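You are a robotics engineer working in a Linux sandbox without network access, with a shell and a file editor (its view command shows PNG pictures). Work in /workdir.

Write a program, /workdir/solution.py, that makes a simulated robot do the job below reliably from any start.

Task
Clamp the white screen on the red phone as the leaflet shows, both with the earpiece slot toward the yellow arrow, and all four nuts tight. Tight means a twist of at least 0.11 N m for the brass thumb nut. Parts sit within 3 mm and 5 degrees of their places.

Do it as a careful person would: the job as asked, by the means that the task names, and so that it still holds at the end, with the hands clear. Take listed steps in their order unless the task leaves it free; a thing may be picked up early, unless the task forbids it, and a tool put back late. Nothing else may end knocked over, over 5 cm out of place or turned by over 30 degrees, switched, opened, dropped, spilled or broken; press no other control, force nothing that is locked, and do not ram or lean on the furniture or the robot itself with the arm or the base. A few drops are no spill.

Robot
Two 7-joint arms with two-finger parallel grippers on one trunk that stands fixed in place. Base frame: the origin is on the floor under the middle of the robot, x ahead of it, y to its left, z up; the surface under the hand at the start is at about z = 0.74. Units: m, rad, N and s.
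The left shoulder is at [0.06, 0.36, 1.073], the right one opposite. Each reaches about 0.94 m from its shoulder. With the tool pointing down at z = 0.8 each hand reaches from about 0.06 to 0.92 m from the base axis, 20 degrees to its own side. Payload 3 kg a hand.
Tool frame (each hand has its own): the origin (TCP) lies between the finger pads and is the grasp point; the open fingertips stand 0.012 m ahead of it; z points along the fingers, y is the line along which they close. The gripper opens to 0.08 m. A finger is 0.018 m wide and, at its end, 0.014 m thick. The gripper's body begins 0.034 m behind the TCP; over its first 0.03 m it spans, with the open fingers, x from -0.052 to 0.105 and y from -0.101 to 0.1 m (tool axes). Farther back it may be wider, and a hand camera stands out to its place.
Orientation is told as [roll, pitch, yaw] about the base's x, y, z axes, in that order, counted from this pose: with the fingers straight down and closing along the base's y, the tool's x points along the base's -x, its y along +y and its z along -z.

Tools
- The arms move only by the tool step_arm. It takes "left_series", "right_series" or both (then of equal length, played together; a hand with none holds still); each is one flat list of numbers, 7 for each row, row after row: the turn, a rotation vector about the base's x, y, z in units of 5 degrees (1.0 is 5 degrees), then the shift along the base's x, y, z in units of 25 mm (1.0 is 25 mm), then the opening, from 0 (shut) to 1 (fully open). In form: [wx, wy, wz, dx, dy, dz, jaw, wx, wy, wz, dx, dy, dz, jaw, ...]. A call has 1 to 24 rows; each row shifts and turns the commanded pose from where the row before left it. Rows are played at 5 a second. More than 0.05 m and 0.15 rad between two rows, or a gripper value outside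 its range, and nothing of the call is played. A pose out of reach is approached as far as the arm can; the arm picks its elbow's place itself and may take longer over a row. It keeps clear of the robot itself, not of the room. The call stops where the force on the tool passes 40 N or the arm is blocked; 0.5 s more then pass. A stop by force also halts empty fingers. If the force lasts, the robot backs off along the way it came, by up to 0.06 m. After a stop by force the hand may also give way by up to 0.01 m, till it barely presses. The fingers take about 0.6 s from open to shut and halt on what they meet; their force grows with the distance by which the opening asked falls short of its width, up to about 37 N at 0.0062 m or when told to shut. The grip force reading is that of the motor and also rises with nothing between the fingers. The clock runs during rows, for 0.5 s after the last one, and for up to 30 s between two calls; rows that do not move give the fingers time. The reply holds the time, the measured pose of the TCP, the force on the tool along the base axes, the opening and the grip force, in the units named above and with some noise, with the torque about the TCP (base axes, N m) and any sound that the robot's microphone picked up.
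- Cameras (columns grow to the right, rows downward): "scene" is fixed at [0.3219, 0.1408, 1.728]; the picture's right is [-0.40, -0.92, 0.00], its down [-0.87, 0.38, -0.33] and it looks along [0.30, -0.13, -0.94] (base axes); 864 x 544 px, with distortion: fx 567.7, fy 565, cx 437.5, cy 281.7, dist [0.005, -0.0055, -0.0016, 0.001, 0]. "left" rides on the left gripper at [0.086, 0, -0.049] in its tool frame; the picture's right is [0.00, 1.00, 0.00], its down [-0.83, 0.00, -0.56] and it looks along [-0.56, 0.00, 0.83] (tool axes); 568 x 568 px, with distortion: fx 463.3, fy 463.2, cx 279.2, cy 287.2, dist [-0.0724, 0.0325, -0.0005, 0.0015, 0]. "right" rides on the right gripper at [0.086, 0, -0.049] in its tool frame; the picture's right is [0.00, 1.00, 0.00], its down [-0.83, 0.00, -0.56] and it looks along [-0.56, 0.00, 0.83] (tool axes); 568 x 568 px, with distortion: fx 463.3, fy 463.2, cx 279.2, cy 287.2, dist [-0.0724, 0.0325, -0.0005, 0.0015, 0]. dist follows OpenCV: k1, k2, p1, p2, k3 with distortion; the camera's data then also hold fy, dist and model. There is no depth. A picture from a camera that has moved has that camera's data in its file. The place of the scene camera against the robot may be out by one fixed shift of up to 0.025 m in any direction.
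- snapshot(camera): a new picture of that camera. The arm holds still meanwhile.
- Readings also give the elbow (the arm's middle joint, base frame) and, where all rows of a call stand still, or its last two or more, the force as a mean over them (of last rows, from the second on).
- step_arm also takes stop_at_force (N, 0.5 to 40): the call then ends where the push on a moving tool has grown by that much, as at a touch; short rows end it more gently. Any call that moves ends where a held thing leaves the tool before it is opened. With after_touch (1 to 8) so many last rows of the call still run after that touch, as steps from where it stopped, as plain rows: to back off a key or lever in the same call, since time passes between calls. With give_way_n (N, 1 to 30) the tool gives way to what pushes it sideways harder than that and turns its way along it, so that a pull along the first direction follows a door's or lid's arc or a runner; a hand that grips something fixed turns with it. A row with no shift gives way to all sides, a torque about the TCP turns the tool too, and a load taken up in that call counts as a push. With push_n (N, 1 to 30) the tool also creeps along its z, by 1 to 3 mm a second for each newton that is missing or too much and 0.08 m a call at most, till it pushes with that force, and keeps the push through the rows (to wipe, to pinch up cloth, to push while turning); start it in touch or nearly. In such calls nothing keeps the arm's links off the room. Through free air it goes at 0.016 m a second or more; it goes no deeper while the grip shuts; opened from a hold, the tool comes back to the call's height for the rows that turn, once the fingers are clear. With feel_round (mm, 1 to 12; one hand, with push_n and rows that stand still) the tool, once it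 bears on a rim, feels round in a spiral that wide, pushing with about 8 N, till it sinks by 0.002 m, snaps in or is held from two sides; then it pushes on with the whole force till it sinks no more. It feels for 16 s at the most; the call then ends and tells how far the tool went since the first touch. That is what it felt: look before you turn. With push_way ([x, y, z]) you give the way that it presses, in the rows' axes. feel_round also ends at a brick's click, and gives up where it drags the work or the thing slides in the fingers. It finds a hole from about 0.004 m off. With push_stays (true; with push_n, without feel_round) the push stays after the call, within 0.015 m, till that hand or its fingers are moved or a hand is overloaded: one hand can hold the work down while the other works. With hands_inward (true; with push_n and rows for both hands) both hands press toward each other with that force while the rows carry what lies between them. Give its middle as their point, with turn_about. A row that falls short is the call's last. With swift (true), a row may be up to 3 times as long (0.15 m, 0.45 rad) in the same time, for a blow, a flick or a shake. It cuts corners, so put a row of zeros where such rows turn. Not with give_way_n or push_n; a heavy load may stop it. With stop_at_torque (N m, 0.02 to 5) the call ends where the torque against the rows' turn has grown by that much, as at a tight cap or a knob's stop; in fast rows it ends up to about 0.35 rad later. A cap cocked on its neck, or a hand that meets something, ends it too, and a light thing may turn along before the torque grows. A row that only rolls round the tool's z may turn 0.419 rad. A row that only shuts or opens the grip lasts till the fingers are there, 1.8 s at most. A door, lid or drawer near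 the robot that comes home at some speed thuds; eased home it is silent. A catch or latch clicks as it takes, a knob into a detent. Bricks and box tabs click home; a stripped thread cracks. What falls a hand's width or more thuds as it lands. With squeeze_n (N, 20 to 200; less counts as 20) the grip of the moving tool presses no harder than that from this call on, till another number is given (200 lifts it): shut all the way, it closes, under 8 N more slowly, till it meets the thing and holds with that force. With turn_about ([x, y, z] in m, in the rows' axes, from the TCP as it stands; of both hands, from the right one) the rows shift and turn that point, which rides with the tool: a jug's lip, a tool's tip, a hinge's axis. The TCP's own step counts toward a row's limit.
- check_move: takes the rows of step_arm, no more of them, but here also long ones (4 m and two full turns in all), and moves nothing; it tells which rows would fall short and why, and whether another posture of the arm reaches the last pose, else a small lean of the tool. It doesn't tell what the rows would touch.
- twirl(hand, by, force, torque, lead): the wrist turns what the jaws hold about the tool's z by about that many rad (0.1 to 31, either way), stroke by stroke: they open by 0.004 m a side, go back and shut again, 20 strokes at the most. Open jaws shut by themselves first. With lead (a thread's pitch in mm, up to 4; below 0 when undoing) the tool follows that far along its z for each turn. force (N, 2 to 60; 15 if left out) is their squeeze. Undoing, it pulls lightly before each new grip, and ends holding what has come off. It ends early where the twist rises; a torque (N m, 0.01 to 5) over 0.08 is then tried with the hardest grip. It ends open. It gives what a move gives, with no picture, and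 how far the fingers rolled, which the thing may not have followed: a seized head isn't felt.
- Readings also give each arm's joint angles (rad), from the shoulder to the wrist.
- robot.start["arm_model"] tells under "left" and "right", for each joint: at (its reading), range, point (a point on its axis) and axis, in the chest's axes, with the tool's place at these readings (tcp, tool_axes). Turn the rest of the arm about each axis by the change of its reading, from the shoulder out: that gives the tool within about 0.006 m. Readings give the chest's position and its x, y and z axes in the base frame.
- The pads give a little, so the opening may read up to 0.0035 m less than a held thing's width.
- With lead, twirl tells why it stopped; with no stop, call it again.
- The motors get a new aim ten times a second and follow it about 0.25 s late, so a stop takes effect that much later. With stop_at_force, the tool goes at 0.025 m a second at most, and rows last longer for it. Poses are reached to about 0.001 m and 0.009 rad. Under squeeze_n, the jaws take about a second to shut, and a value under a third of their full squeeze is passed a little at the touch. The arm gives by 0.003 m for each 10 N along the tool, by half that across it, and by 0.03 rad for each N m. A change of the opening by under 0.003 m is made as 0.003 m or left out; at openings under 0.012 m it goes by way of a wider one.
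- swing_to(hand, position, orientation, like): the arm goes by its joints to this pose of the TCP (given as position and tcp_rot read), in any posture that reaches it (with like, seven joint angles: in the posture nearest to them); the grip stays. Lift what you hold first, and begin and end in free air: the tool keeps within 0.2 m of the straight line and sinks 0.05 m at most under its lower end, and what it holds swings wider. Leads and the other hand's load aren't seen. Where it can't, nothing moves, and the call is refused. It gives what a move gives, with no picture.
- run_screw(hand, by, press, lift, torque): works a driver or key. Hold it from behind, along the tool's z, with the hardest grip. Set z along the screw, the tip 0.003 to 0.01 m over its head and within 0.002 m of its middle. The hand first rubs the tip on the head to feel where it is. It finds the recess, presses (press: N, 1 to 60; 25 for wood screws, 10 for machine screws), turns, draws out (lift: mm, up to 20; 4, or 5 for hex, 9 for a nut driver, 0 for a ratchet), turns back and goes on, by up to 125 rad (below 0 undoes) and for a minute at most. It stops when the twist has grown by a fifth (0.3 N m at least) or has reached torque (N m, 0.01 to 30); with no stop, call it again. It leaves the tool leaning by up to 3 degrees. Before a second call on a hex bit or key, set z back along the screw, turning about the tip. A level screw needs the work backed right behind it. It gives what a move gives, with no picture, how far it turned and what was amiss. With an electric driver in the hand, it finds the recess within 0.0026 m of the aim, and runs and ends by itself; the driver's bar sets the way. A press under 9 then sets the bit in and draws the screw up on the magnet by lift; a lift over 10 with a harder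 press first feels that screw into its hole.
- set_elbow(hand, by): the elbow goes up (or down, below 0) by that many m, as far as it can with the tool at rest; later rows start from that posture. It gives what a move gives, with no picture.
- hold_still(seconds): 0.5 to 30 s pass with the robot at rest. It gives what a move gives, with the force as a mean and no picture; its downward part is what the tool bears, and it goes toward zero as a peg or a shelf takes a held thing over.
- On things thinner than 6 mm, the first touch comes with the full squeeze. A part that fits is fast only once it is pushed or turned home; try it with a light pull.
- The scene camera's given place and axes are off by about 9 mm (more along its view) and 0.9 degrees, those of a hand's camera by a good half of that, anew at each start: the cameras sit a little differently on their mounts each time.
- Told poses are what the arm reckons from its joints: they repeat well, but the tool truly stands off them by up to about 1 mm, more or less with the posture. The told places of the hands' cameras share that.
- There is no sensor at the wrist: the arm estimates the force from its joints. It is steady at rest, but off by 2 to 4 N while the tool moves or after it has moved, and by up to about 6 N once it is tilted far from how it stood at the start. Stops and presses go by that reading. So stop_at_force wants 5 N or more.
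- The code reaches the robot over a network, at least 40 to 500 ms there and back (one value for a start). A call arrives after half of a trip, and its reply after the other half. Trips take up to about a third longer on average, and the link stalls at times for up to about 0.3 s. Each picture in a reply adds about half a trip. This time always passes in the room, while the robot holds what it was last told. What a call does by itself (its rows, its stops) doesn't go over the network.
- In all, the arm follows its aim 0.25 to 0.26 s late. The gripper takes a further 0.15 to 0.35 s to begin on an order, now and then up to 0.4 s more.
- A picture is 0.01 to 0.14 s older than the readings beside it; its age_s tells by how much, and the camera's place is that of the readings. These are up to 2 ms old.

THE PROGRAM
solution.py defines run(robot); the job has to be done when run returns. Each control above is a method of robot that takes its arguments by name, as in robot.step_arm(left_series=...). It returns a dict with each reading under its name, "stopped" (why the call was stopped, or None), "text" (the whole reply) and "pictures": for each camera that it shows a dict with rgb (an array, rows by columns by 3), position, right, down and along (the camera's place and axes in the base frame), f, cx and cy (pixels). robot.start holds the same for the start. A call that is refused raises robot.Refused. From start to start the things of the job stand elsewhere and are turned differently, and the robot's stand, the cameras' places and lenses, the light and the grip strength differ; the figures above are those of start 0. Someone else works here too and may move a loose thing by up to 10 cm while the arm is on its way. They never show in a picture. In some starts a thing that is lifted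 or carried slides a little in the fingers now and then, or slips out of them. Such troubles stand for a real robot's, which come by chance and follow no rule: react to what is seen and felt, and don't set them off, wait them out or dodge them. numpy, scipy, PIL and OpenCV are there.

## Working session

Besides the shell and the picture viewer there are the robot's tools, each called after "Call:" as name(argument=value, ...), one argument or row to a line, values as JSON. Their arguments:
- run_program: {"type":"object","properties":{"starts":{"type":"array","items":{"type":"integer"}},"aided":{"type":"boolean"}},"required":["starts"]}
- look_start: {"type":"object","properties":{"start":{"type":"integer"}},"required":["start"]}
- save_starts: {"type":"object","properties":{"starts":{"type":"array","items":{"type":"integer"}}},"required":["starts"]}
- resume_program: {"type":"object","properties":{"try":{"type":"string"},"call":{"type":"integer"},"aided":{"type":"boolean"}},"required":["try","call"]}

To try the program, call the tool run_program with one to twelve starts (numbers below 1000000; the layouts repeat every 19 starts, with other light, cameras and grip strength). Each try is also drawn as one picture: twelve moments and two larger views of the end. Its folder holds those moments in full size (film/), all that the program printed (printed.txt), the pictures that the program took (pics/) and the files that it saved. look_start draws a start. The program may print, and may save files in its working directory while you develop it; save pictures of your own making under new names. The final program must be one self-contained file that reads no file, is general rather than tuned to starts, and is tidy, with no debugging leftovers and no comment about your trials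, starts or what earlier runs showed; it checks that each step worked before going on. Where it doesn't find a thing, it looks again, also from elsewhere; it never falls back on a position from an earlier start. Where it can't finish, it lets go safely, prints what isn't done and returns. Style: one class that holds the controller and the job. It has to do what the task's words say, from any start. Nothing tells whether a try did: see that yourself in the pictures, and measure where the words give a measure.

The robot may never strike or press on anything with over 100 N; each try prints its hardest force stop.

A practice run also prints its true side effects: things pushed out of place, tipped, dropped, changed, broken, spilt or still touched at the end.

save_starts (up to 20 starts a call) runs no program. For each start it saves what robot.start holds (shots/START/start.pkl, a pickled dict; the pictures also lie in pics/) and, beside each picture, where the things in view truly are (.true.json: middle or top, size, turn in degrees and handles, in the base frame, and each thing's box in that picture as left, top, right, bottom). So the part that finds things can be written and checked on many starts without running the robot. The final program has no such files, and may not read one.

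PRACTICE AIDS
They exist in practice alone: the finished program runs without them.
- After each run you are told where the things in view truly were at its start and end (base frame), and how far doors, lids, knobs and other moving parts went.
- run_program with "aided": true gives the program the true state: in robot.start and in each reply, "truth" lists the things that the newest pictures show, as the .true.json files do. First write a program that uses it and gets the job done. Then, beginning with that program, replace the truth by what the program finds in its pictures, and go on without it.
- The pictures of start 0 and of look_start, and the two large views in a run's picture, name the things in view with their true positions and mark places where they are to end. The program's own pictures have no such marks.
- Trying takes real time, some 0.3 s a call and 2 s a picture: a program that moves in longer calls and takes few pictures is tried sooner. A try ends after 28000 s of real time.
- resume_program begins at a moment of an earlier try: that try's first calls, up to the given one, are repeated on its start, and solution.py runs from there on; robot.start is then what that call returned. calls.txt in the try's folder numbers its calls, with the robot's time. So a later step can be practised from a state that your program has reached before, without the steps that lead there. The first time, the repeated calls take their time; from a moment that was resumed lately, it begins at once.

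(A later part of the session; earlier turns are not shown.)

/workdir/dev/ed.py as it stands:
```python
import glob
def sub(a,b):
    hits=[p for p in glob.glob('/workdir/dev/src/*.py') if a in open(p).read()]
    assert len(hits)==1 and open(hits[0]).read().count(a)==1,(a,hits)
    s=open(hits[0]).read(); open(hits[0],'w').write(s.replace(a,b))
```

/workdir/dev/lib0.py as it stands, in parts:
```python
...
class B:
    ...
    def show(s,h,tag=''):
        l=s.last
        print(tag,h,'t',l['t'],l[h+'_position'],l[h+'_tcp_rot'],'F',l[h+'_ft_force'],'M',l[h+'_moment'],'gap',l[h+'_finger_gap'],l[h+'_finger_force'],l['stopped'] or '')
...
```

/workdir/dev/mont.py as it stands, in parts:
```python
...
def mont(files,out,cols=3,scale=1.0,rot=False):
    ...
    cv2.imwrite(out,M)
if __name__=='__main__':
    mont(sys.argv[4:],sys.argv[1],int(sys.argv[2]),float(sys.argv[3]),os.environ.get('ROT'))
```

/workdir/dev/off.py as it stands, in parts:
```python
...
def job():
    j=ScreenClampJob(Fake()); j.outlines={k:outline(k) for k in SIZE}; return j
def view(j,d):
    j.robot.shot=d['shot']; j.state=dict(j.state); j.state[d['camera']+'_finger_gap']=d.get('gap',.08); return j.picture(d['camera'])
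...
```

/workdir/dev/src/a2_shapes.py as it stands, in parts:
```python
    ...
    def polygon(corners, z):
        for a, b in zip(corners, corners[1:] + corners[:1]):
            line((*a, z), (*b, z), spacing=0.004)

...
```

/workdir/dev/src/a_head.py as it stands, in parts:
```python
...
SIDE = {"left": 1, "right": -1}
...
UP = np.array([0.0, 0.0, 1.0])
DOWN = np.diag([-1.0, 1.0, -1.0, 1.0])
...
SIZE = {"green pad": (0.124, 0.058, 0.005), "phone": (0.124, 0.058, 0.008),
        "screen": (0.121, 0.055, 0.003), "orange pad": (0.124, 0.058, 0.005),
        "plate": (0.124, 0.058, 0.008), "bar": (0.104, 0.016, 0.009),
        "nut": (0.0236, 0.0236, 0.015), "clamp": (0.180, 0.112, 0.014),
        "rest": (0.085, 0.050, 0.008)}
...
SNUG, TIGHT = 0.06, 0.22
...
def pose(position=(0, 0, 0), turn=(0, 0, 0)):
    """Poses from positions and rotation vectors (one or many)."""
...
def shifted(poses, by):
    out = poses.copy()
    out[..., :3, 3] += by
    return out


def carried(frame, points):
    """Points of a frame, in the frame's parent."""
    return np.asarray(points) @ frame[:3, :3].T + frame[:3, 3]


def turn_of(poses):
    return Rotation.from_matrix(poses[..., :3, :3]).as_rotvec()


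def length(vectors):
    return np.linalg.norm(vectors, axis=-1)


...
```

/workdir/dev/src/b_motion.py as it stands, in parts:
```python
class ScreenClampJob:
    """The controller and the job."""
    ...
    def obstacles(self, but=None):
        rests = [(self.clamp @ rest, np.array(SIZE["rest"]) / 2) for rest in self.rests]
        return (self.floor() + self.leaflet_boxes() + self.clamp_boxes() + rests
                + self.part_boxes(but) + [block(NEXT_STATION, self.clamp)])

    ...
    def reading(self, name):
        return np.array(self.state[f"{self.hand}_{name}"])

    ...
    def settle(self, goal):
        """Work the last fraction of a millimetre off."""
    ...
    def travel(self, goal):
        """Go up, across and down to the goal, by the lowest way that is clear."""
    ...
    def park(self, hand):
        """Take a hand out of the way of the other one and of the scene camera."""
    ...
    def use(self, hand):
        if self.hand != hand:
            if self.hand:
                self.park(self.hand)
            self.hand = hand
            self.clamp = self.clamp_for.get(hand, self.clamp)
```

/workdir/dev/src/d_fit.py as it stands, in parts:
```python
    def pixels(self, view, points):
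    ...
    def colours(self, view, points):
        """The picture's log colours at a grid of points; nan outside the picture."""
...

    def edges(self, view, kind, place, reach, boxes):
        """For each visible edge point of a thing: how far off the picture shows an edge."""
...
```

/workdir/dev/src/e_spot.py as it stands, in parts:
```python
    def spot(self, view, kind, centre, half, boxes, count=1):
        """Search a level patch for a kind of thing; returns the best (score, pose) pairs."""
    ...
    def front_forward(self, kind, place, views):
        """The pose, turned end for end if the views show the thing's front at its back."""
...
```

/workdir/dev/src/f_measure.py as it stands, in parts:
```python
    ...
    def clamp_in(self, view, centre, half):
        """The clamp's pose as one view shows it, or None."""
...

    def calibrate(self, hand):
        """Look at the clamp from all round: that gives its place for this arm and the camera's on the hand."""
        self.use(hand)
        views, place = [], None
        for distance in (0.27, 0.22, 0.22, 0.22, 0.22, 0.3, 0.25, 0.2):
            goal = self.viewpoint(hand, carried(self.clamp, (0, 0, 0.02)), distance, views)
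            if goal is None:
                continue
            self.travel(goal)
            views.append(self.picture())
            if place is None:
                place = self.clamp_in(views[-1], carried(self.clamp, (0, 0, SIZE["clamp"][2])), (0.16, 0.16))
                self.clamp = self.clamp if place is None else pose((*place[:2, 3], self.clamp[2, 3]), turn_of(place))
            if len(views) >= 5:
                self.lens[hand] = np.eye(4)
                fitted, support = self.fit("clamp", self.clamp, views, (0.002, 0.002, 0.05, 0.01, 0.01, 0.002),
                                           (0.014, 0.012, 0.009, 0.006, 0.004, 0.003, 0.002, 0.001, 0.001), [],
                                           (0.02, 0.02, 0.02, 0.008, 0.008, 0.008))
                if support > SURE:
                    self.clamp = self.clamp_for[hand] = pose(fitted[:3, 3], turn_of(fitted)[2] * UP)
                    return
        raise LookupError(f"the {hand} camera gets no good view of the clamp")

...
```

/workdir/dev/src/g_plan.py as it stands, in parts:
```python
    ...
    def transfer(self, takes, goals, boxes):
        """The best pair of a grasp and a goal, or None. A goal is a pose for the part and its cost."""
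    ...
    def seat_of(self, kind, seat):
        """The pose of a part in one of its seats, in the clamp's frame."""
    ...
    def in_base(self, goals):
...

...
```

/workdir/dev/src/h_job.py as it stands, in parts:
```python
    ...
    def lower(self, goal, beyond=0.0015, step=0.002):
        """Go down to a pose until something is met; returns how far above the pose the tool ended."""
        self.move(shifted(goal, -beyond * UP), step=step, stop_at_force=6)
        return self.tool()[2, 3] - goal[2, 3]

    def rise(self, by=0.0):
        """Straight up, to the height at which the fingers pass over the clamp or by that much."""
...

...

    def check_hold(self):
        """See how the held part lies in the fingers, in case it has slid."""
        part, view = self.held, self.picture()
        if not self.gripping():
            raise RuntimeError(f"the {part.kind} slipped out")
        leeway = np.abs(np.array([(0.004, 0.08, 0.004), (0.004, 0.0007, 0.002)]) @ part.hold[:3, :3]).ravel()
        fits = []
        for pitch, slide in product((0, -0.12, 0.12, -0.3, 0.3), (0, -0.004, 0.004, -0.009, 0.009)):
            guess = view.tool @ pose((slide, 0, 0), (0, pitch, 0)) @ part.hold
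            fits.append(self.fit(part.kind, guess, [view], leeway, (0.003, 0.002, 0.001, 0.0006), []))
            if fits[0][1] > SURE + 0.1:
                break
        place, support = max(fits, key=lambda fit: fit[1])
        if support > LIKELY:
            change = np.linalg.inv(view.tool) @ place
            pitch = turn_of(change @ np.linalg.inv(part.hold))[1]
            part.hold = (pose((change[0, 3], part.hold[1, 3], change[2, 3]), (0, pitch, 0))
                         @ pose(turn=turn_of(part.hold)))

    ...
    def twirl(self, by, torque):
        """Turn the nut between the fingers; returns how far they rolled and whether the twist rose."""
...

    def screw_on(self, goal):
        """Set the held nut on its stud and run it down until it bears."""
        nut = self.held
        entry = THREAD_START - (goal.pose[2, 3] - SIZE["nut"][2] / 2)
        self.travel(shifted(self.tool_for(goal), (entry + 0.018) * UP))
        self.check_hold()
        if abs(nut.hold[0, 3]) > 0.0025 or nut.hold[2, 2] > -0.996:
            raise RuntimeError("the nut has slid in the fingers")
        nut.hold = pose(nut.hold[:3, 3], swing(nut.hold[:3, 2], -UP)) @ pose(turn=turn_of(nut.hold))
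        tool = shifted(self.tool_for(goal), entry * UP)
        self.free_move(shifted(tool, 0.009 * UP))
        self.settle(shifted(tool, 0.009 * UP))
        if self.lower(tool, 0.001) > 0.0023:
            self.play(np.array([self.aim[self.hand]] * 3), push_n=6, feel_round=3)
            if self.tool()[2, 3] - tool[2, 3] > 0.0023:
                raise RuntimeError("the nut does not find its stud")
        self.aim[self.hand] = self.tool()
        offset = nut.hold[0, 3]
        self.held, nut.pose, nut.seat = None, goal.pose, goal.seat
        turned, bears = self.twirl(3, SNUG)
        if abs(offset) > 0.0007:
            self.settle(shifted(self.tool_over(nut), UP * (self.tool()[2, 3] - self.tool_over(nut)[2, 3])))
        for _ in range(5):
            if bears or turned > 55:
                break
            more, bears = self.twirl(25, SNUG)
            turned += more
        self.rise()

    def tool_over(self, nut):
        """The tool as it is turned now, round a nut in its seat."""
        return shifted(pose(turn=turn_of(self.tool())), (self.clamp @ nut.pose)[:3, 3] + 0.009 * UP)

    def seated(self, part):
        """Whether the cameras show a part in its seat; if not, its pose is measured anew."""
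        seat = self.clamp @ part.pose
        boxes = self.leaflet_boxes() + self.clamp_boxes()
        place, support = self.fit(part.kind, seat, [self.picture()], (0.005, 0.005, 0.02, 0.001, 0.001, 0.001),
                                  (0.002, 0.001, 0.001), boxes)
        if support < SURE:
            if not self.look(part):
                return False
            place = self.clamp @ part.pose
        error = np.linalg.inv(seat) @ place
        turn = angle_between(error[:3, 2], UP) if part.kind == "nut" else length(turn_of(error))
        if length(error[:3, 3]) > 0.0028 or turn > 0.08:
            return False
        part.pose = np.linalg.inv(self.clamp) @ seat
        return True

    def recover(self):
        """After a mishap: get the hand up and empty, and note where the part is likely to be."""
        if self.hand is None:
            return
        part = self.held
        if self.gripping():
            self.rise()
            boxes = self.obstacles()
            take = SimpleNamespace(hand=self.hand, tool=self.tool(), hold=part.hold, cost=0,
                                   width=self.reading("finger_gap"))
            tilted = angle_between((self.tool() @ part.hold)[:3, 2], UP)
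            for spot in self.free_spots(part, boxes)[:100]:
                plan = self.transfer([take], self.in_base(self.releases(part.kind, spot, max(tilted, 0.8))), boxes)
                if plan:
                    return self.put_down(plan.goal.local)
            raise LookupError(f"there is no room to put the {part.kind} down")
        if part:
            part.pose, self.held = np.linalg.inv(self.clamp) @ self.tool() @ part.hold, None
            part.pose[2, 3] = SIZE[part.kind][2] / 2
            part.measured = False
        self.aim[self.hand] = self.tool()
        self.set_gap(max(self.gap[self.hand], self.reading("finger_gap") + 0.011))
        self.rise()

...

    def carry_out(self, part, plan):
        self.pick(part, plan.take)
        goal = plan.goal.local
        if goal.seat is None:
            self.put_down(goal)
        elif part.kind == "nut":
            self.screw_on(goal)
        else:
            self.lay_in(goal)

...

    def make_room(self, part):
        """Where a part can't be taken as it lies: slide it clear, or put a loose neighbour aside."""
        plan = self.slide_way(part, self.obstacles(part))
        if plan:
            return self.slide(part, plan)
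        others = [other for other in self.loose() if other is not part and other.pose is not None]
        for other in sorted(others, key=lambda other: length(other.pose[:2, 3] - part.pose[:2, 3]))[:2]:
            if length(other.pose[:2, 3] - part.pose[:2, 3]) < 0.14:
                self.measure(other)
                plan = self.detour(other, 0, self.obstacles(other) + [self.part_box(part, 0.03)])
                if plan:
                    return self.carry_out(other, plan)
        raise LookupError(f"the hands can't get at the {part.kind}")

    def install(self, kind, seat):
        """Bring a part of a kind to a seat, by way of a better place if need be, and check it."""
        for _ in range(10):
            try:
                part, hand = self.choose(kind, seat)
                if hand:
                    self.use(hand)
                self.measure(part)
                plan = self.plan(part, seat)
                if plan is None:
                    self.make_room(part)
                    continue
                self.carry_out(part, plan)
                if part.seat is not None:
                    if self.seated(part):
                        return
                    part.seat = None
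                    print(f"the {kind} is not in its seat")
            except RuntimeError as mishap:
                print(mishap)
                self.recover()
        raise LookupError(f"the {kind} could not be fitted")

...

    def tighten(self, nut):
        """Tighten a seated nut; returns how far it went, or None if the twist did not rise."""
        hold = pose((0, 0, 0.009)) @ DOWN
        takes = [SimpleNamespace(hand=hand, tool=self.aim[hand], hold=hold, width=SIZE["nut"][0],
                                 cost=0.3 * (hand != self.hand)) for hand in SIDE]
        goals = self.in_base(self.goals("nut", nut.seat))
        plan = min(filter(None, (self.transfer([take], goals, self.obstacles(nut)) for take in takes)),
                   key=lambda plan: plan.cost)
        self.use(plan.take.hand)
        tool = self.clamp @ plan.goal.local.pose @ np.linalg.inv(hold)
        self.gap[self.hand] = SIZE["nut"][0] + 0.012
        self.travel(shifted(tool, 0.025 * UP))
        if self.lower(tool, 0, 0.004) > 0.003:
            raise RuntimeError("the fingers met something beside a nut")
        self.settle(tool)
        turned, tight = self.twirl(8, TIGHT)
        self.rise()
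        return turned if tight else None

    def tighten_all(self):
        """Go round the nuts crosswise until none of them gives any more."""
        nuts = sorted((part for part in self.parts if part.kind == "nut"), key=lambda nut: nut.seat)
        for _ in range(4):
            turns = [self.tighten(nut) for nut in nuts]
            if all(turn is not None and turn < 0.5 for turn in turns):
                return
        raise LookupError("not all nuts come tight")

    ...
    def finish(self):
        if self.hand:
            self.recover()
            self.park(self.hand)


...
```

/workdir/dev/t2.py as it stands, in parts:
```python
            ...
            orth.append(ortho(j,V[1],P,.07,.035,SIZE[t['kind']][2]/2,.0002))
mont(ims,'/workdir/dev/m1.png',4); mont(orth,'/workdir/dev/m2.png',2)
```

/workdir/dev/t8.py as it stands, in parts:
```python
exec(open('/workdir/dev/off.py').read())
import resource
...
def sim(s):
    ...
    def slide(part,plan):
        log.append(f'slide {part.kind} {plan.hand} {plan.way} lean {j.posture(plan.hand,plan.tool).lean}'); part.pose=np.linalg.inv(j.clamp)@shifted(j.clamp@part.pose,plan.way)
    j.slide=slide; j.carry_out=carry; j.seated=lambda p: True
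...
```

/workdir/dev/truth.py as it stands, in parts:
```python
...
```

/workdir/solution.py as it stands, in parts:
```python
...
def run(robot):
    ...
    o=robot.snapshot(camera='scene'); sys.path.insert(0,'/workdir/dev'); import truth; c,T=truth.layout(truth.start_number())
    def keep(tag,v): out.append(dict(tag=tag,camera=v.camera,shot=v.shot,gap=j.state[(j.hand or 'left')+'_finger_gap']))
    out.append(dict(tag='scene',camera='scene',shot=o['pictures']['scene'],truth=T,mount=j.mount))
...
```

```bash
cd /workdir; python3 - <<'EOF'
import sys; sys.path.insert(0,'/workdir/dev')
from ed import sub
sub('''        offset = nut.hold[0, 3]
        self.held, nut.pose, nut.seat = None, goal.pose, goal.seat
        turned, bears = self.twirl(3, SNUG)
        if abs(offset) > 0.0007:
            self.settle(shifted(self.tool_over(nut), UP * (self.tool()[2, 3] - self.tool_over(nut)[2, 3])))
        for _ in range(5):
            if bears or turned > 55:
                break
            more, bears = self.twirl(25, SNUG)
            turned += more
        self.rise()

    def tool_over(self, nut):
        """The tool as it is turned now, round a nut in its seat."""
        return shifted(pose(turn=turn_of(self.tool())), (self.clamp @ nut.pose)[:3, 3] + 0.009 * UP)
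''','''        self.held, nut.pose, nut.seat = None, goal.pose, goal.seat
        self.run_down(nut)

    def run_down(self, nut):
        """Twirl the nut between the fingers until it bears, keeping the hand over its stud."""
        for by in (3, 22, 22, 12):
            if self.twirl(by, SNUG)[1]:
                break
            off = ((self.clamp @ nut.pose)[:3, 3] - self.tool()[:3, 3]) * (1, 1, 0)
            if length(off) > 0.001:
                self.settle(shifted(self.tool(), off))
        self.rise()

    def reach_round(self, nut):
        """Put the open fingers round a nut that is on its stud."""
        hold = pose((0, 0, 0.009)) @ DOWN
        goals = self.in_base(self.goals("nut", nut.seat))
        plans = [self.transfer([SimpleNamespace(hand=hand, tool=self.aim[hand], hold=hold, width=SIZE["nut"][0],
                                                cost=0.3 * (hand != self.hand))], goals, self.obstacles(nut))
                 for hand in SIDE]
        if not any(plans):
            raise LookupError("neither hand gets at a nut on its stud")
        plan = min(filter(None, plans), key=lambda plan: plan.cost)
        self.use(plan.take.hand)
        place = plan.goal.local.pose
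        tool = self.clamp @ shifted(place, UP * (nut.pose[2, 3] - place[2, 3])) @ np.linalg.inv(hold)
        self.gap[self.hand] = SIZE["nut"][0] + 0.012
        self.travel(shifted(tool, 0.025 * UP))
        if self.lower(tool, 0, 0.004) > 0.003:
            raise RuntimeError("the fingers met something beside a nut")
        self.settle(tool)
''')
p='/workdir/dev/src/h_job.py'; s=open(p).read()
a=s.index('    def tighten(self, nut):'); b=s.index('    def tighten_all(')
s=s[:a]+'''    def tighten(self, nut):
        """Tighten a seated nut; True if it was tight already."""
        try:
            self.reach_round(nut)
            turned, tight = self.twirl(8, TIGHT)
            self.rise()
            return tight and turned < 0.5
        except RuntimeError as mishap:
            print(mishap)
            self.recover()
            return False

'''+s[b:]
s=s.replace('''            turns = [self.tighten(nut) for nut in nuts]
            if all(turn is not None and turn < 0.5 for turn in turns):
''','''            if all([self.tighten(nut) for nut in nuts]):
''')
s=s.replace('''                if part.seat is not None:
                    if self.seated(part):
                        return
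                    part.seat = None
                    print(f"the {kind} is not in its seat")
''','''                if part.seat is None:
                    continue
                if self.seated(part) or kind == "nut" and self.run_further(part):
                    return
                part.seat = None
                print(f"the {kind} is not in its seat")
''')
s=s.replace('''    def recover(self):''','''    def run_further(self, nut):
        """Run down a nut that is on its stud but still too high; False if it isn't there."""
        seat = self.seat_of("nut", nut.seat)
        for _ in range(3):
            if not nut.measured or length(nut.pose[:2, 3] - seat[:2, 3]) > 0.004:
                return False
            self.reach_round(nut)
            self.run_down(nut)
            nut.pose = seat
            if self.seated(nut):
                return True
        raise LookupError("a nut does not run down its stud")

    def recover(self):''')
s=s.replace('''        if self.hand:
            self.recover()
            self.park(self.hand)
''','''        """Leave the hands empty and clear."""
        try:
            if self.held:
                self.recover()
            if self.hand:
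                self.park(self.hand)
        except (LookupError, RuntimeError, self.robot.Refused) as trouble:
            print(f"not done: clearing the hands, since {trouble}")
''')
s=s.replace('''        if length(error[:3, 3]) > 0.0028 or turn > 0.08:
            return False
''','''        if length(error[:3, 3]) > 0.0028 or turn > 0.08:
            part.pose, part.measured = np.linalg.inv(self.clamp) @ place, True
            return False
''')
open(p,'w').write(s)
EOF
cat > dev/trace.py <<'EOF'


# ---- development tracing (not part of the final program)
import pickle as _pk, time as _tm, traceback as _tb
np.set_printoptions(precision=4, suppress=True, linewidth=200)
_log = open('trace.txt', 'w', buffering=1); _depth = [0]; _shots = []
def _P(j, T, local=True):
    if T is None: return 'None'
    L = np.linalg.inv(j.clamp) @ T if local and j.clamp is not None else T
    return f"{np.round(L[:3,3]*1000,1).tolist()} yaw{np.degrees(np.arctan2(L[1,0],L[0,0])):.1f} z{np.round(L[:3,2],2).tolist()}"
def _say(j, *a): print(f"{j.state['t']:7.1f}", '  ' * _depth[0], *a, file=_log)
def _st(j):
    h = j.hand
    return '' if not h else f"{h} tool {_P(j, j.tool())} gap {j.state[h+'_finger_gap']} F{j.state[h+'_ft_force']} {j.state.get('stopped') or ''}"
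def _wrap(name, pre=None, post=None):
    f = getattr(ScreenClampJob, name)
    def g(j, *a, **k):
        if pre: _say(j, name, pre(j, *a, **k))
        _depth[0] += 1
        try: r = f(j, *a, **k)
        except Exception as e:
            _depth[0] -= 1; _say(j, name, 'RAISED', repr(e), _st(j)); raise
        _depth[0] -= 1
        if post: _say(j, name, '->', post(j, r, *a, **k))
        return r
    setattr(ScreenClampJob, name, g)
_wrap('calibrate', None, lambda j, r, h: f"{h} {_P(j, j.clamp, False)} lens {np.round(j.lens[h][:3,3]*1000,1)}")
_wrap('survey', None, lambda j, r: ''.join(f"\n            {p.kind} {_P(j, p.pose, False)}" for p in j.parts))
_wrap('install', lambda j, k, s: f'======== {k} {s}')
_wrap('locate', None, lambda j, r, p, v: f"{p.kind} {_P(j, r[0])} sup {r[1]:.2f} pics {[x.number for x in v]}")
_wrap('search', lambda j, p: p.kind)
_wrap('make_room', lambda j, p: p.kind)
_wrap('slide', lambda j, p, plan: f"{plan.way}", lambda j, r, *a: _st(j))
_wrap('carry_out', lambda j, p, plan: f"{p.kind} {plan.take.hand} cost {plan.cost:.2f} take {_P(j, plan.take.tool)} gap {plan.take.gap:.3f} skew {plan.take.askew:.2f} goal {_P(j, plan.goal.local.pose, False)} seat {plan.goal.local.seat}")
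_wrap('pick', None, lambda j, r, p, t: _st(j) + ' hold ' + _P(j, p.hold, False))
_wrap('check_hold', None, lambda j, r: _P(j, j.held.hold, False))
_wrap('lower', None, lambda j, r, *a, **k: f"{r*1000:.1f} " + _st(j))
_wrap('twirl', None, lambda j, r, *a: f"{a} {r} " + _st(j))
_wrap('let_go', lambda j, p: _P(j, j.tool() @ j.held.hold))
_wrap('seated', None, lambda j, r, p: f"{r} {p.kind}")
_wrap('recover', lambda j: _st(j))
_wrap('set_gap', None, lambda j, r, g, **k: f"{g:.3f}: gap {j.reading('finger_gap')} force {j.reading('finger_force')}")
def _fit(j, kind, guess, views, leeway, reaches, boxes, *a):
    r = _fit0(j, kind, guess, views, leeway, reaches, boxes, *a)
    import sys
    who = sys._getframe(1).f_code.co_name
    if who in ('pick', 'seated', 'check_hold'):
        d = np.linalg.inv(guess) @ r[0]
        if who != 'check_hold' or r[1] > _best[0]: _say(j, 'fit', who, kind, f"moved {np.round(d[:3,3]*1000,1)} {np.round(np.degrees(turn_of(d)),1)} sup {r[1]:.2f} pic {views[0].number}")
        _best[0] = max(_best[0], r[1])
        _shots.append(dict(who=who, kind=kind, guess=guess, place=r[0], sup=r[1], number=views[0].number))
    return r
_fit0 = ScreenClampJob.fit; ScreenClampJob.fit = _fit; _best = [0]; _views = []
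def _picture(j, camera=None):
    v = _picture0(j, camera); v.number = len(_views); _best[0] = 0
    _views.append(dict(camera=v.camera, shot={**v.shot, 'rgb': cv2.imencode('.jpg', v.shot['rgb'], [1, 96])[1]}, gap=j.state.get(v.camera + '_finger_gap', .08), t=j.state['t'], clamp=j.clamp, lens=dict(j.lens),
                       parts=[dict(vars(p)) for p in j.parts]))
    return v
_picture0 = ScreenClampJob.picture; ScreenClampJob.picture = _picture
def _play(j, tools, **o):
    r = _play0(j, tools, **o)
    if r and 'stop_at_force' not in o: _say(j, 'PLAY', o, r, _st(j))
    return r
_play0 = ScreenClampJob.play; ScreenClampJob.play = _play
import builtins as _b
def print(*a, **k):
    if 'file' in k: return _b.print(*a, **k)
    _b.print('   >>>', *a, file=_log)
    if a[0] != 'done:': _b.print(*a)
def run(robot):
    j = ScreenClampJob(robot)
    try: j.run()
    except Exception: _tb.print_exc(file=_log); raise
    finally:
        _pk.dump(dict(views=_views, fits=_shots, mount=j.mount), open('views.pkl', 'wb'))
        _b.print('end t', j.state['t'], 'cpu', round(_tm.process_time()))
EOF
cat > dev/build.py <<'EOF'
import sys,os
d='/workdir/dev/src/'
s=''.join(open(d+f).read() for f in sorted(os.listdir(d),key=lambda f:f.replace('_','0')) if f.endswith('.py'))
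if 'plain' not in sys.argv: s+=open('/workdir/dev/trace.py').read()
compile(s,'solution.py','exec'); open('/workdir/solution.py','w').write(s); print(len(s.splitlines()),'lines')
EOF
python3 dev/build.py; python3 -m pyflakes solution.py 2>&1 | head; python3 dev/t8.py 0 | head -3
```

```text
1485 lines
python3.13: No module named pyflakes
0 19 167 MB
     |
     green pad [-0.2  -0.01] l c1.3 lean0 sl0 sk0 gap72
```

Call:
run_program(
  starts=[0],
)

```text
start 0: the program ran to its end; ended at 434 s after 163 calls; force stops 0; side effects: none; picture: runs/012_start0/film.png
truly, at the start (base frame, m): green rubber pad middle [0.659, 0.205, 0.756], turned -90.0 degrees; red phone body middle [0.559, -0.205, 0.758], turned -90.0 degrees; white phone screen middle [0.559, 0.205, 0.756], turned -90.0 degrees; orange rubber pad middle [0.659, -0.205, 0.756], turned -90.0 degrees; aluminium pressure plate middle [0.759, 0.205, 0.758], turned -90.0 degrees; black clamp bar middle [0.761, -0.175, 0.75], turned -90.0 degrees; black clamp bar middle [0.753, -0.326, 0.75], turned -38.0 degrees; brass thumb nut middle [0.571, 0.083, 0.753], turned 161.0 degrees; brass thumb nut middle [0.568, 0.01, 0.753], turned -2.0 degrees; brass thumb nut middle [0.522, -0.012, 0.753], turned 63.0 degrees; brass thumb nut middle [0.763, -0.123, 0.753], turned -165.0 degrees; blue screen clamp middle [0.669, 0.0, 0.777], turned -90.0 degrees; grey work board middle [0.759, 0.0, 0.747], turned -90.0 degrees; leaflet middle [0.918, 0.0, 0.879], turned -90.0 degrees
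truly, at the end (base frame, m): green rubber pad middle [0.659, 0.205, 0.756], turned -90.0 degrees; red phone body middle [0.559, -0.205, 0.758], turned -90.0 degrees; white phone screen middle [0.559, 0.205, 0.756], turned -90.0 degrees; orange rubber pad middle [0.659, -0.205, 0.756], turned -90.0 degrees; aluminium pressure plate middle [0.759, 0.205, 0.758], turned -90.0 degrees; black clamp bar middle [0.761, -0.175, 0.75], turned -90.0 degrees; black clamp bar middle [0.753, -0.326, 0.75], turned -38.0 degrees; brass thumb nut middle [0.571, 0.083, 0.753], turned 161.0 degrees; brass thumb nut middle [0.568, 0.01, 0.753], turned -2.0 degrees; brass thumb nut middle [0.522, -0.012, 0.753], turned 63.0 degrees; brass thumb nut middle [0.763, -0.123, 0.753], turned -165.0 degrees; blue slim plug middle [0.457, -0.62, 0.744], turned -90.0 degrees; black barrel plug middle [0.458, -0.556, 0.745], turned -90.0 degrees; blue wide plug middle [0.458, -0.672, 0.744], turned -90.0 degrees; blue lead middle [0.353, -0.646, 0.742]; black barrel plug middle [0.458, -0.504, 0.745], turned -90.0 degrees
the green pad is no longer where it was
the green pad is no longer where it was
the green pad is no longer where it was
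the green pad is no longer where it was
the green pad is no longer where it was
the green pad is no longer where it was
the green pad is no longer where it was
the green pad is no longer where it was
the green pad is no longer where it was
the green pad is no longer where it was
stopped, since the green pad could not be fitted; not done: fitting the green pad, fitting the phone, fitting the screen, fitting the orange pad, fitting the plate, fitting the bar no. 1, fitting the bar no. 2, fitting the nut no. 1, fitting the nut no. 2, fitting the nut no. 3, fitting the nut no. 4, tightening the nuts
end t 434.0 cpu 20
```

```bash
cd /workdir; head -40 runs/012_start0/trace.txt | cut -c1-200; cat > dev/show.py <<'EOF'
exec(open('/workdir/dev/off.py').read())
def load(run):
    D=pickle.load(open(f'/workdir/runs/{run}/views.pkl','rb')); j=job(); j.mount=D['mount']; return j,D
def get(j,D,n):
    d=dict(D['views'][n]); d['shot']={**d['shot'],'rgb':cv2.imdecode(d['shot']['rgb'],1)}; j.lens=dict(d['lens']); j.clamp=d['clamp']; j.parts=[SimpleNamespace(**p) for p in d['parts']]
    return view(j,d)
def full(j,v,kind=None,T=None,T2=None,boxes=[]):
    im=v.shot['rgb'][:,:,::-1].copy()
    for P,col in ((T2,(255,0,0)),(T,(0,0,255))):
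        if P is None: continue
        f=j.edges(v,kind,P,.001,boxes); u,w=j.pixels(v,f.points)
        for a,b,k in zip(u,w,f.weight): cv2.circle(im,(int(round(a*8)),int(round(b*8))),9,col if k>0 else (0,255,255),-1,cv2.LINE_AA,3)
    return im
if __name__=='__main__':
    j,D=load(sys.argv[1]); ims=[]
    for n in map(int,sys.argv[2:]):
        v=get(j,D,n); F=[f for f in D['fits'] if f['number']==n]; f=max(F,key=lambda f:f['sup']) if F else None
        im=full(j,v,f['kind'],f['place']) if f else full(j,v)
        cv2.putText(im,f"{n} {f['who']+' %.2f'%f['sup'] if f else ''}",(5,20),0,.7,(255,255,0),2); ims.append(im)
    mont(ims,'/workdir/dev/m1.png',min(len(ims),3),1 if len(ims)<4 else .8)
EOF
cat dev/mont.py
```

```text
   29.5    calibrate -> right [670.0, 0.4, 745.5] yaw-89.7 z[0.0, 0.0, 1.0] lens [-6.   4.3 -0.6]
   60.8    calibrate -> left [668.7, -0.2, 746.6] yaw90.1 z[0.0, 0.0, 1.0] lens [-0.4 -4.1 14.5]
   60.8  survey -> 
            green pad [-207.5, -7.7, 9.2] yaw-0.2 z[0.0, 0.0, 1.0]
            orange pad [205.8, -9.0, 9.0] yaw-0.2 z[0.0, -0.0, 1.0]
            screen [-206.9, -110.3, 9.2] yaw-0.1 z[0.0, 0.0, 1.0]
            phone [205.9, -110.3, 8.2] yaw0.2 z[0.0, -0.0, 1.0]
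            plate [-208.4, 95.1, 9.3] yaw-0.2 z[0.0, 0.0, 1.0]
            bar [326.0, 85.2, 3.9] yaw-39.2 z[0.0, 0.0, 1.0]
            bar [174.8, 93.3, 4.2] yaw-90.1 z[0.0, -0.0, 1.0]
            nut [122.5, 94.5, 8.9] yaw-90.2 z[0.0, -0.0, 1.0]
            nut [-83.5, -98.2, 9.0] yaw-90.1 z[-0.0, -0.0, 1.0]
            nut [-10.2, -101.3, 9.0] yaw-90.1 z[-0.0, -0.0, 1.0]
            nut [11.7, -147.6, 9.0] yaw-90.1 z[-0.0, -0.0, 1.0]
   >>> done: finding the clamp and the parts
   >>> done: freeing the nuts
   60.8  install ======== green pad 0
   87.5    locate -> green pad [-205.4, -9.8, 11.3] yaw179.4 z[-0.02, -0.0, 1.0] sup 0.58 pics [11, 12]
   87.5    carry_out green pad left cost 1.60 take [-205.4, -9.8, 21.0] yaw179.4 z[0.0, 0.0, -1.0] gap 0.072 skew 0.00 goal [0.0, 0.0, 16.5] yaw180.0 z[0.0, 0.0, 1.0] seat 0
  101.6        fit pick green pad moved [0. 0. 0.] [ 0.  0. -0.] sup 0.00 pic 13
  101.6      pick RAISED RuntimeError('the green pad is no longer where it was') left tool [205.0, 8.7, 94.2] yaw-0.6 z[-0.0, -0.0, -1.0] gap 0.072 F[-1.9, -0.6, 1.2] 
  101.6    carry_out RAISED RuntimeError('the green pad is no longer where it was') left tool [205.0, 8.7, 94.2] yaw-0.6 z[-0.0, -0.0, -1.0] gap 0.072 F[-1.9, -0.6, 1.2] 
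   >>> the green pad is no longer where it was
  101.6    recover left tool [205.0, 8.7, 94.2] yaw-0.6 z[-0.0, -0.0, -1.0] gap 0.072 F[-1.9, -0.6, 1.2] 
  103.8      set_gap -> 0.083: gap 0.08 force 0.0
  123.0    locate -> green pad [-205.7, -9.4, 11.1] yaw179.5 z[-0.02, -0.0, 1.0] sup 0.57 pics [14, 15]
  123.0    carry_out green pad left cost 1.60 take [-205.7, -9.4, 21.0] yaw179.5 z[0.0, 0.0, -1.0] gap 0.072 skew 0.00 goal [0.0, 0.0, 16.5] yaw180.0 z[0.0, 0.0, 1.0] seat 0
  137.0        fit pick green pad moved [0. 0. 0.] [0. 0. 0.] sup 0.00 pic 16
  137.0      pick RAISED RuntimeError('the green pad is no longer where it was') left tool [205.9, 8.5, 94.1] yaw-0.8 z[-0.0, 0.01, -1.0] gap 0.072 F[-1.2, -0.4, -0.3] 
  137.0    carry_out RAISED RuntimeError('the green pad is no longer where it was') left tool [205.9, 8.5, 94.1] yaw-0.8 z[-0.0, 0.01, -1.0] gap 0.072 F[-1.2, -0.4, -0.3] 
   >>> the green pad is no longer where it was
  137.0    recover left tool [205.9, 8.5, 94.1] yaw-0.8 z[-0.0, 0.01, -1.0] gap 0.072 F[-1.2, -0.4, -0.3] 
  139.1      set_gap -> 0.083: gap 0.08 force 0.1
  159.7    locate -> green pad [-205.3, -9.7, 11.2] yaw179.5 z[-0.01, -0.0, 1.0] sup 0.57 pics [17, 18]
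  159.7    carry_out green pad left cost 1.60 take [-205.3, -9.7, 21.0] yaw179.5 z[0.0, 0.0, -1.0] gap 0.072 skew 0.00 goal [0.0, 0.0, 16.5] yaw180.0 z[0.0, 0.0, 1.0] seat 0
  174.3        fit pick green pad moved [0. 0. 0.] [0. 0. 0.] sup 0.00 pic 19
  174.3      pick RAISED RuntimeError('the green pad is no longer where it was') left tool [205.1, 7.6, 94.9] yaw-0.3 z[0.0, -0.0, -1.0] gap 0.072 F[-0.6, -0.8, -0.3] 
  174.3    carry_out RAISED RuntimeError('the green pad is no longer where it was') left tool [205.1, 7.6, 94.9] yaw-0.3 z[0.0, -0.0, -1.0] gap 0.072 F[-0.6, -0.8, -0.3] 
   >>> the green pad is no longer where it was
  174.3    recover left tool [205.1, 7.6, 94.9] yaw-0.3 z[0.0, -0.0, -1.0] gap 0.072 F[-0.6, -0.8, -0.3] 
import sys,cv2,numpy as np,os
def mont(files,out,cols=3,scale=1.0,rot=False):
    ims=[]
    for f in files:
        im=cv2.imread(f) if isinstance(f,str) else f.copy()
        if rot: im=im[::-1,::-1].copy()
        if scale!=1: im=cv2.resize(im,None,fx=scale,fy=scale,interpolation=cv2.INTER_CUBIC if scale>1 else cv2.INTER_AREA)
        if isinstance(f,str): cv2.putText(im,os.path.basename(f)[:-4],(4,16),0,.55,(0,0,255),2)
        ims.append(im)
    h=max(i.shape[0] for i in ims); w=max(i.shape[1] for i in ims)
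    rows=(len(ims)+cols-1)//cols
    M=np.zeros((rows*h,min(cols,len(ims))*w,3),np.uint8)
    for k,i in enumerate(ims): M[k//cols*h:k//cols*h+i.shape[0],k%cols*w:k%cols*w+i.shape[1]]=i
    cv2.imwrite(out,M)
if __name__=='__main__':
    mont(sys.argv[4:],sys.argv[1],int(sys.argv[2]),float(sys.argv[3]),os.environ.get('ROT'))
```

```bash
cd /workdir; python3 dev/show.py 012_start0 6 7 8 9 10 11
```

```text
(no output)
```

View /workdir/dev/m1.png

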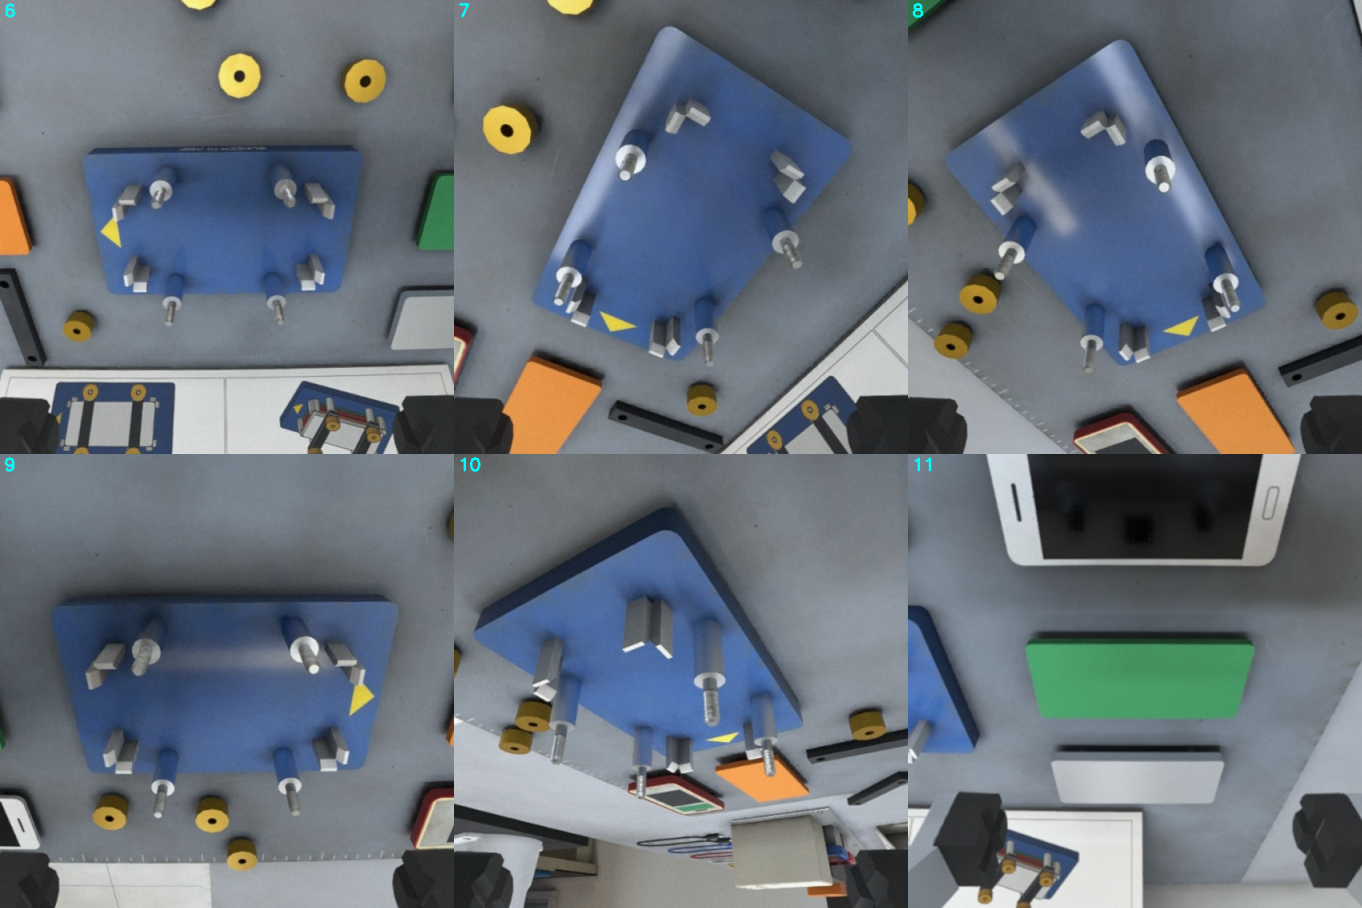

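```bash
cd /workdir; python3 - <<'EOF'
import sys; sys.path.insert(0,'/workdir/dev')
from ed import sub
sub('''a box is a pose with its half sizes. The clamp's own frame has x along the
yellow arrow and z up from the top of the work board.''','''a box is a pose with its half sizes. The clamp's own frame has x along its
length, y away from the robot and z up from the top of the work board.''')
sub('''        polygon([(0.0738, 0.0137), (0.0738, -0.0137), (0.0868, 0.0)], 2 * half[2])
''','')
sub('''        points = carried(place, [[(end * x, y, top) for y in (-0.003, 0, 0.003)] for end in (1, -1)])
        marks = np.array([self.colours(view, points) @ TO_TINTS @ tint for view in views])
        return place if np.nansum(marks[:, 0] - marks[:, 1]) >= 0 else place @ pose(turn=np.pi * UP)
''','''        patch = list(product((-0.002, -0.001, 0, 0.001, 0.002), (-0.004, -0.002, 0, 0.002, 0.004)))
        points = carried(place, [[(end * x + dx, dy, top) for dx, dy in patch] for end in (1, -1)])
        marks = np.array([self.colours(view, points) @ TO_TINTS @ tint for view in views])
        marks = np.sort(marks)[..., -len(patch) // 3:].mean(2)
        return place if np.nansum(marks[:, 0] - marks[:, 1]) >= 0 else place @ pose(turn=np.pi * UP)
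''')
sub('''            place, _ = self.fit("clamp", shifted(place, -SIZE["clamp"][2] * UP), [view],
                                (1e-4, 1e-4, 0.1, 0.01, 0.01, 0.003), (0.01, 0.008, 0.006, 0.004, 0.003), [])
            fits.append(self.fit("clamp", self.front_forward("clamp", place, [view]), [view],
                                 (1e-4, 1e-4, 0.1, 0.01, 0.01, 0.01), (0.004, 0.003, 0.002, 0.002), []))
''','''            place = place @ pose(-SIZE["clamp"][2] * UP, np.pi * (place[:3, 1] @ place[:3, 3] < 0) * UP)
            for rise, reaches in ((0.003, (0.01, 0.008, 0.006, 0.004, 0.003)), (0.01, (0.004, 0.003, 0.002, 0.002))):
                place, support = self.fit("clamp", place, [view], (1e-4, 1e-4, 0.1, 0.01, 0.01, rise), reaches, [])
            fits.append((place, support))
''')
sub('''turn_of(fitted)[2] * UP)
''','''turn_of(fitted)[2] * UP)
                    self.arrow = turn_of(np.linalg.inv(fitted) @ self.front_forward("clamp", fitted, views))
''')
sub('''LAYERS[:LAYERS.index(kind)]) + half))''','''LAYERS[:LAYERS.index(kind)]) + half), self.arrow)''')
sub('''        self.clamp_for = {}
''','''        self.clamp_for = {}
        self.arrow = np.zeros(3)
''')
EOF
cat > dev/t10.py <<'EOF'
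exec(open('/workdir/dev/show.py').read().replace("if __name__=='__main__':","if 0:"))
j,D=load('012_start0')
for h,ns in (('right',range(1,6)),('left',range(6,11))):
    V=[get(j,D,n) for n in ns]; j.lens[h]=np.eye(4); C0=pose((.669,0,.746),(0,0,-np.pi/2))
    P=j.clamp_in(V[0],carried(C0,(0,0,.014)),(.16,.16)); print(P[:3,3],turn_of(P))
    P=pose((*P[:2,3],.746),turn_of(P))
    f,s=j.fit('clamp',P,V,(0.002, 0.002, 0.05, 0.01, 0.01, 0.002),(0.014, 0.012, 0.009, 0.006, 0.004, 0.003, 0.002, 0.001, 0.001), [],(0.02, 0.02, 0.02, 0.008, 0.008, 0.008))
    print(h,f[:3,3],turn_of(f),s,j.lens[h][:3,3],turn_of(j.lens[h]),turn_of(np.linalg.inv(f)@j.front_forward('clamp',f,V)))
EOF
python3 dev/t10.py; python3 dev/t6.py | grep -E "phone|screen"; python3 dev/build.py
```

```text
[0.6691 0.0059 0.7447] [ 0.     -0.     -1.5724]
right [0.67   0.0004 0.7455] [ 0.0002 -0.0016 -1.5666] 0.5961577699626148 [-0.006   0.0043 -0.0007] [ 0.011   0.0018 -0.0058] [-0. -0.  0.]
1 phone  [ 0.5 -0.5  0. ] yaw 0.2 tilt 0/0 sup 0.61 0.9
1 screen  [ 0.3 -0.3 -0.5] yaw -0.0 tilt 0/0 sup 0.80 1.1
2 phone  [-0.6 -0.   0. ] yaw 0.1 tilt 0/0 sup 0.66 0.9
2 screen  [-1.  -0.2 -0.5] yaw -0.0 tilt 0/0 sup 0.83 1.1
4 phone  [ 1.1 -0.7  0. ] yaw 0.1 tilt 0/0 sup 0.64 0.9
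4 screen  [-0.   0.  -0.5] yaw 0.0 tilt 0/0 sup 0.84 1.4
13 phone  [-0.8 -0.2  0. ] yaw 0.0 tilt 0/0 sup 0.68 0.9
13 screen  [-0.6  0.  -0.5] yaw -0.0 tilt 0/0 sup 0.84 1.1
1488 linesTraceback (most recent call last):
  File "/workdir/dev/t10.py", line 5, in <module>
    P=j.clamp_in(V[0],carried(C0,(0,0,.014)),(.16,.16)); print(P[:3,3],turn_of(P))
                                                               ~^^^^^^
TypeError: 'NoneType' object is not subscriptable
```

```bash
cd /workdir; cat > dev/t10.py <<'EOF'
exec(open('/workdir/dev/show.py').read().replace("if __name__=='__main__':","if 0:"))
j,D=load('012_start0'); ims=[]
v=get(j,D,6); j.lens['left']=np.eye(4); C0=pose((.669,0,.746),(0,0,-np.pi/2))
for sc,place in j.spot(v,'clamp',carried(C0,(0,0,.014)),(.16,.16),[],3):
    place = place @ pose(-SIZE["clamp"][2] * UP, np.pi * (place[:3, 1] @ place[:3, 3] < 0) * UP); print(sc,place[:3,3],turn_of(place))
    for rise, reaches in ((0.003, (0.01, 0.008, 0.006, 0.004, 0.003)), (0.01, (0.004, 0.003, 0.002, 0.002))):
        place, support = j.fit("clamp", place, [v], (1e-4, 1e-4, 0.1, 0.01, 0.01, rise), reaches, []); print('  ',place[:3,3],turn_of(place),support)
    ims.append(full(j,v,'clamp',place))
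mont(ims[:1],'dev/m1.png',3)
for h,ns in (('left',range(6,11)),):
    V=[get(j,D,n) for n in ns]; j.lens[h]=np.eye(4)
    f,s=j.fit('clamp',C0,V,(0.002, 0.002, 0.05, 0.01, 0.01, 0.002),(0.014, 0.012, 0.009, 0.006, 0.004, 0.003, 0.002, 0.001, 0.001), [],(0.02, 0.02, 0.02, 0.008, 0.008, 0.008))
    print(h,f[:3,3],turn_of(f),s,j.lens[h][:3,3],turn_of(j.lens[h]),turn_of(np.linalg.inv(f)@j.front_forward('clamp',f,V)))
EOF
python3 dev/t10.py
```

```text
0.4503971040248871 [0.677 0.02  0.746] [ 0.      0.     -1.1781]
   [0.6795 0.0167 0.744 ] [-0.      0.     -1.2617] 0.12782823998406187
   [0.6802 0.0153 0.7412] [-0.      0.     -1.2853] 0.15448569858049357
0.22883722186088562 [ 0.641 -0.056  0.746] [ 0.      0.     -0.7854]
   [ 0.6405 -0.0605  0.7444] [ 0.      0.     -0.8319] 0.1118366688588398
   [ 0.6396 -0.062   0.7426] [ 0.      0.     -0.8215] 0.11954943526883692
0.21934320032596588 [ 0.827 -0.034  0.746] [-0.     -0.     -1.5708]
   [ 0.831  -0.0365  0.7448] [-0.      0.     -1.6288] 0.11211656165738827
   [ 0.8331 -0.0355  0.7447] [-0.      0.     -1.6596] 0.12890431766260924
left [ 0.6687 -0.0002  0.7466] [ 0.     -0.0008 -1.5683] 0.6010875079034769 [-0.0005 -0.0041  0.0145] [-0.0028  0.0038  0.0066] [-0.  0. -0.]
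```

```bash
cd /workdir; cat > dev/t10.py <<'EOF'
exec(open('/workdir/dev/show.py').read().replace("if __name__=='__main__':","if 0:"))
j,D=load('012_start0'); ims=[]
for n in (6,1):
    v=get(j,D,n); j.lens['left']=j.lens['right']=np.eye(4); C0=pose((.669,0,.746),(0,0,-np.pi/2))
    xs=np.arange(-.16,.16,.002); grid=carried(C0,(0,0,.014))+np.stack([*np.meshgrid(xs,xs),np.zeros((160,160))],-1)
    t=j.colours(v,grid)@TO_TINTS; print(np.nanmedian(t.reshape(-1,3),0),t[80,80],t[80,110],t[80,45])
    t=np.nan_to_num(t-np.nanmedian(t.reshape(-1,3),0))
    ims+=[cv2.cvtColor(np.clip(128+200*t[...,c],0,255).astype('u1'),cv2.COLOR_GRAY2BGR) for c in range(3)]
mont(ims,'dev/m1.png',6,1.6)
EOF
python3 dev/t10.py
```

```text
[ 4.9501 -0.0588 -0.0547] [ 4.7967 -0.2518 -0.3401] [ 4.878  -0.245  -0.3238] [ 4.7688 -0.052  -0.0414]
[ 5.0855 -0.0604 -0.0647] [ 4.9172 -0.2365 -0.3592] [ 5.0832 -0.0791 -0.0815] [ 4.9483 -0.0657 -0.0684]
```

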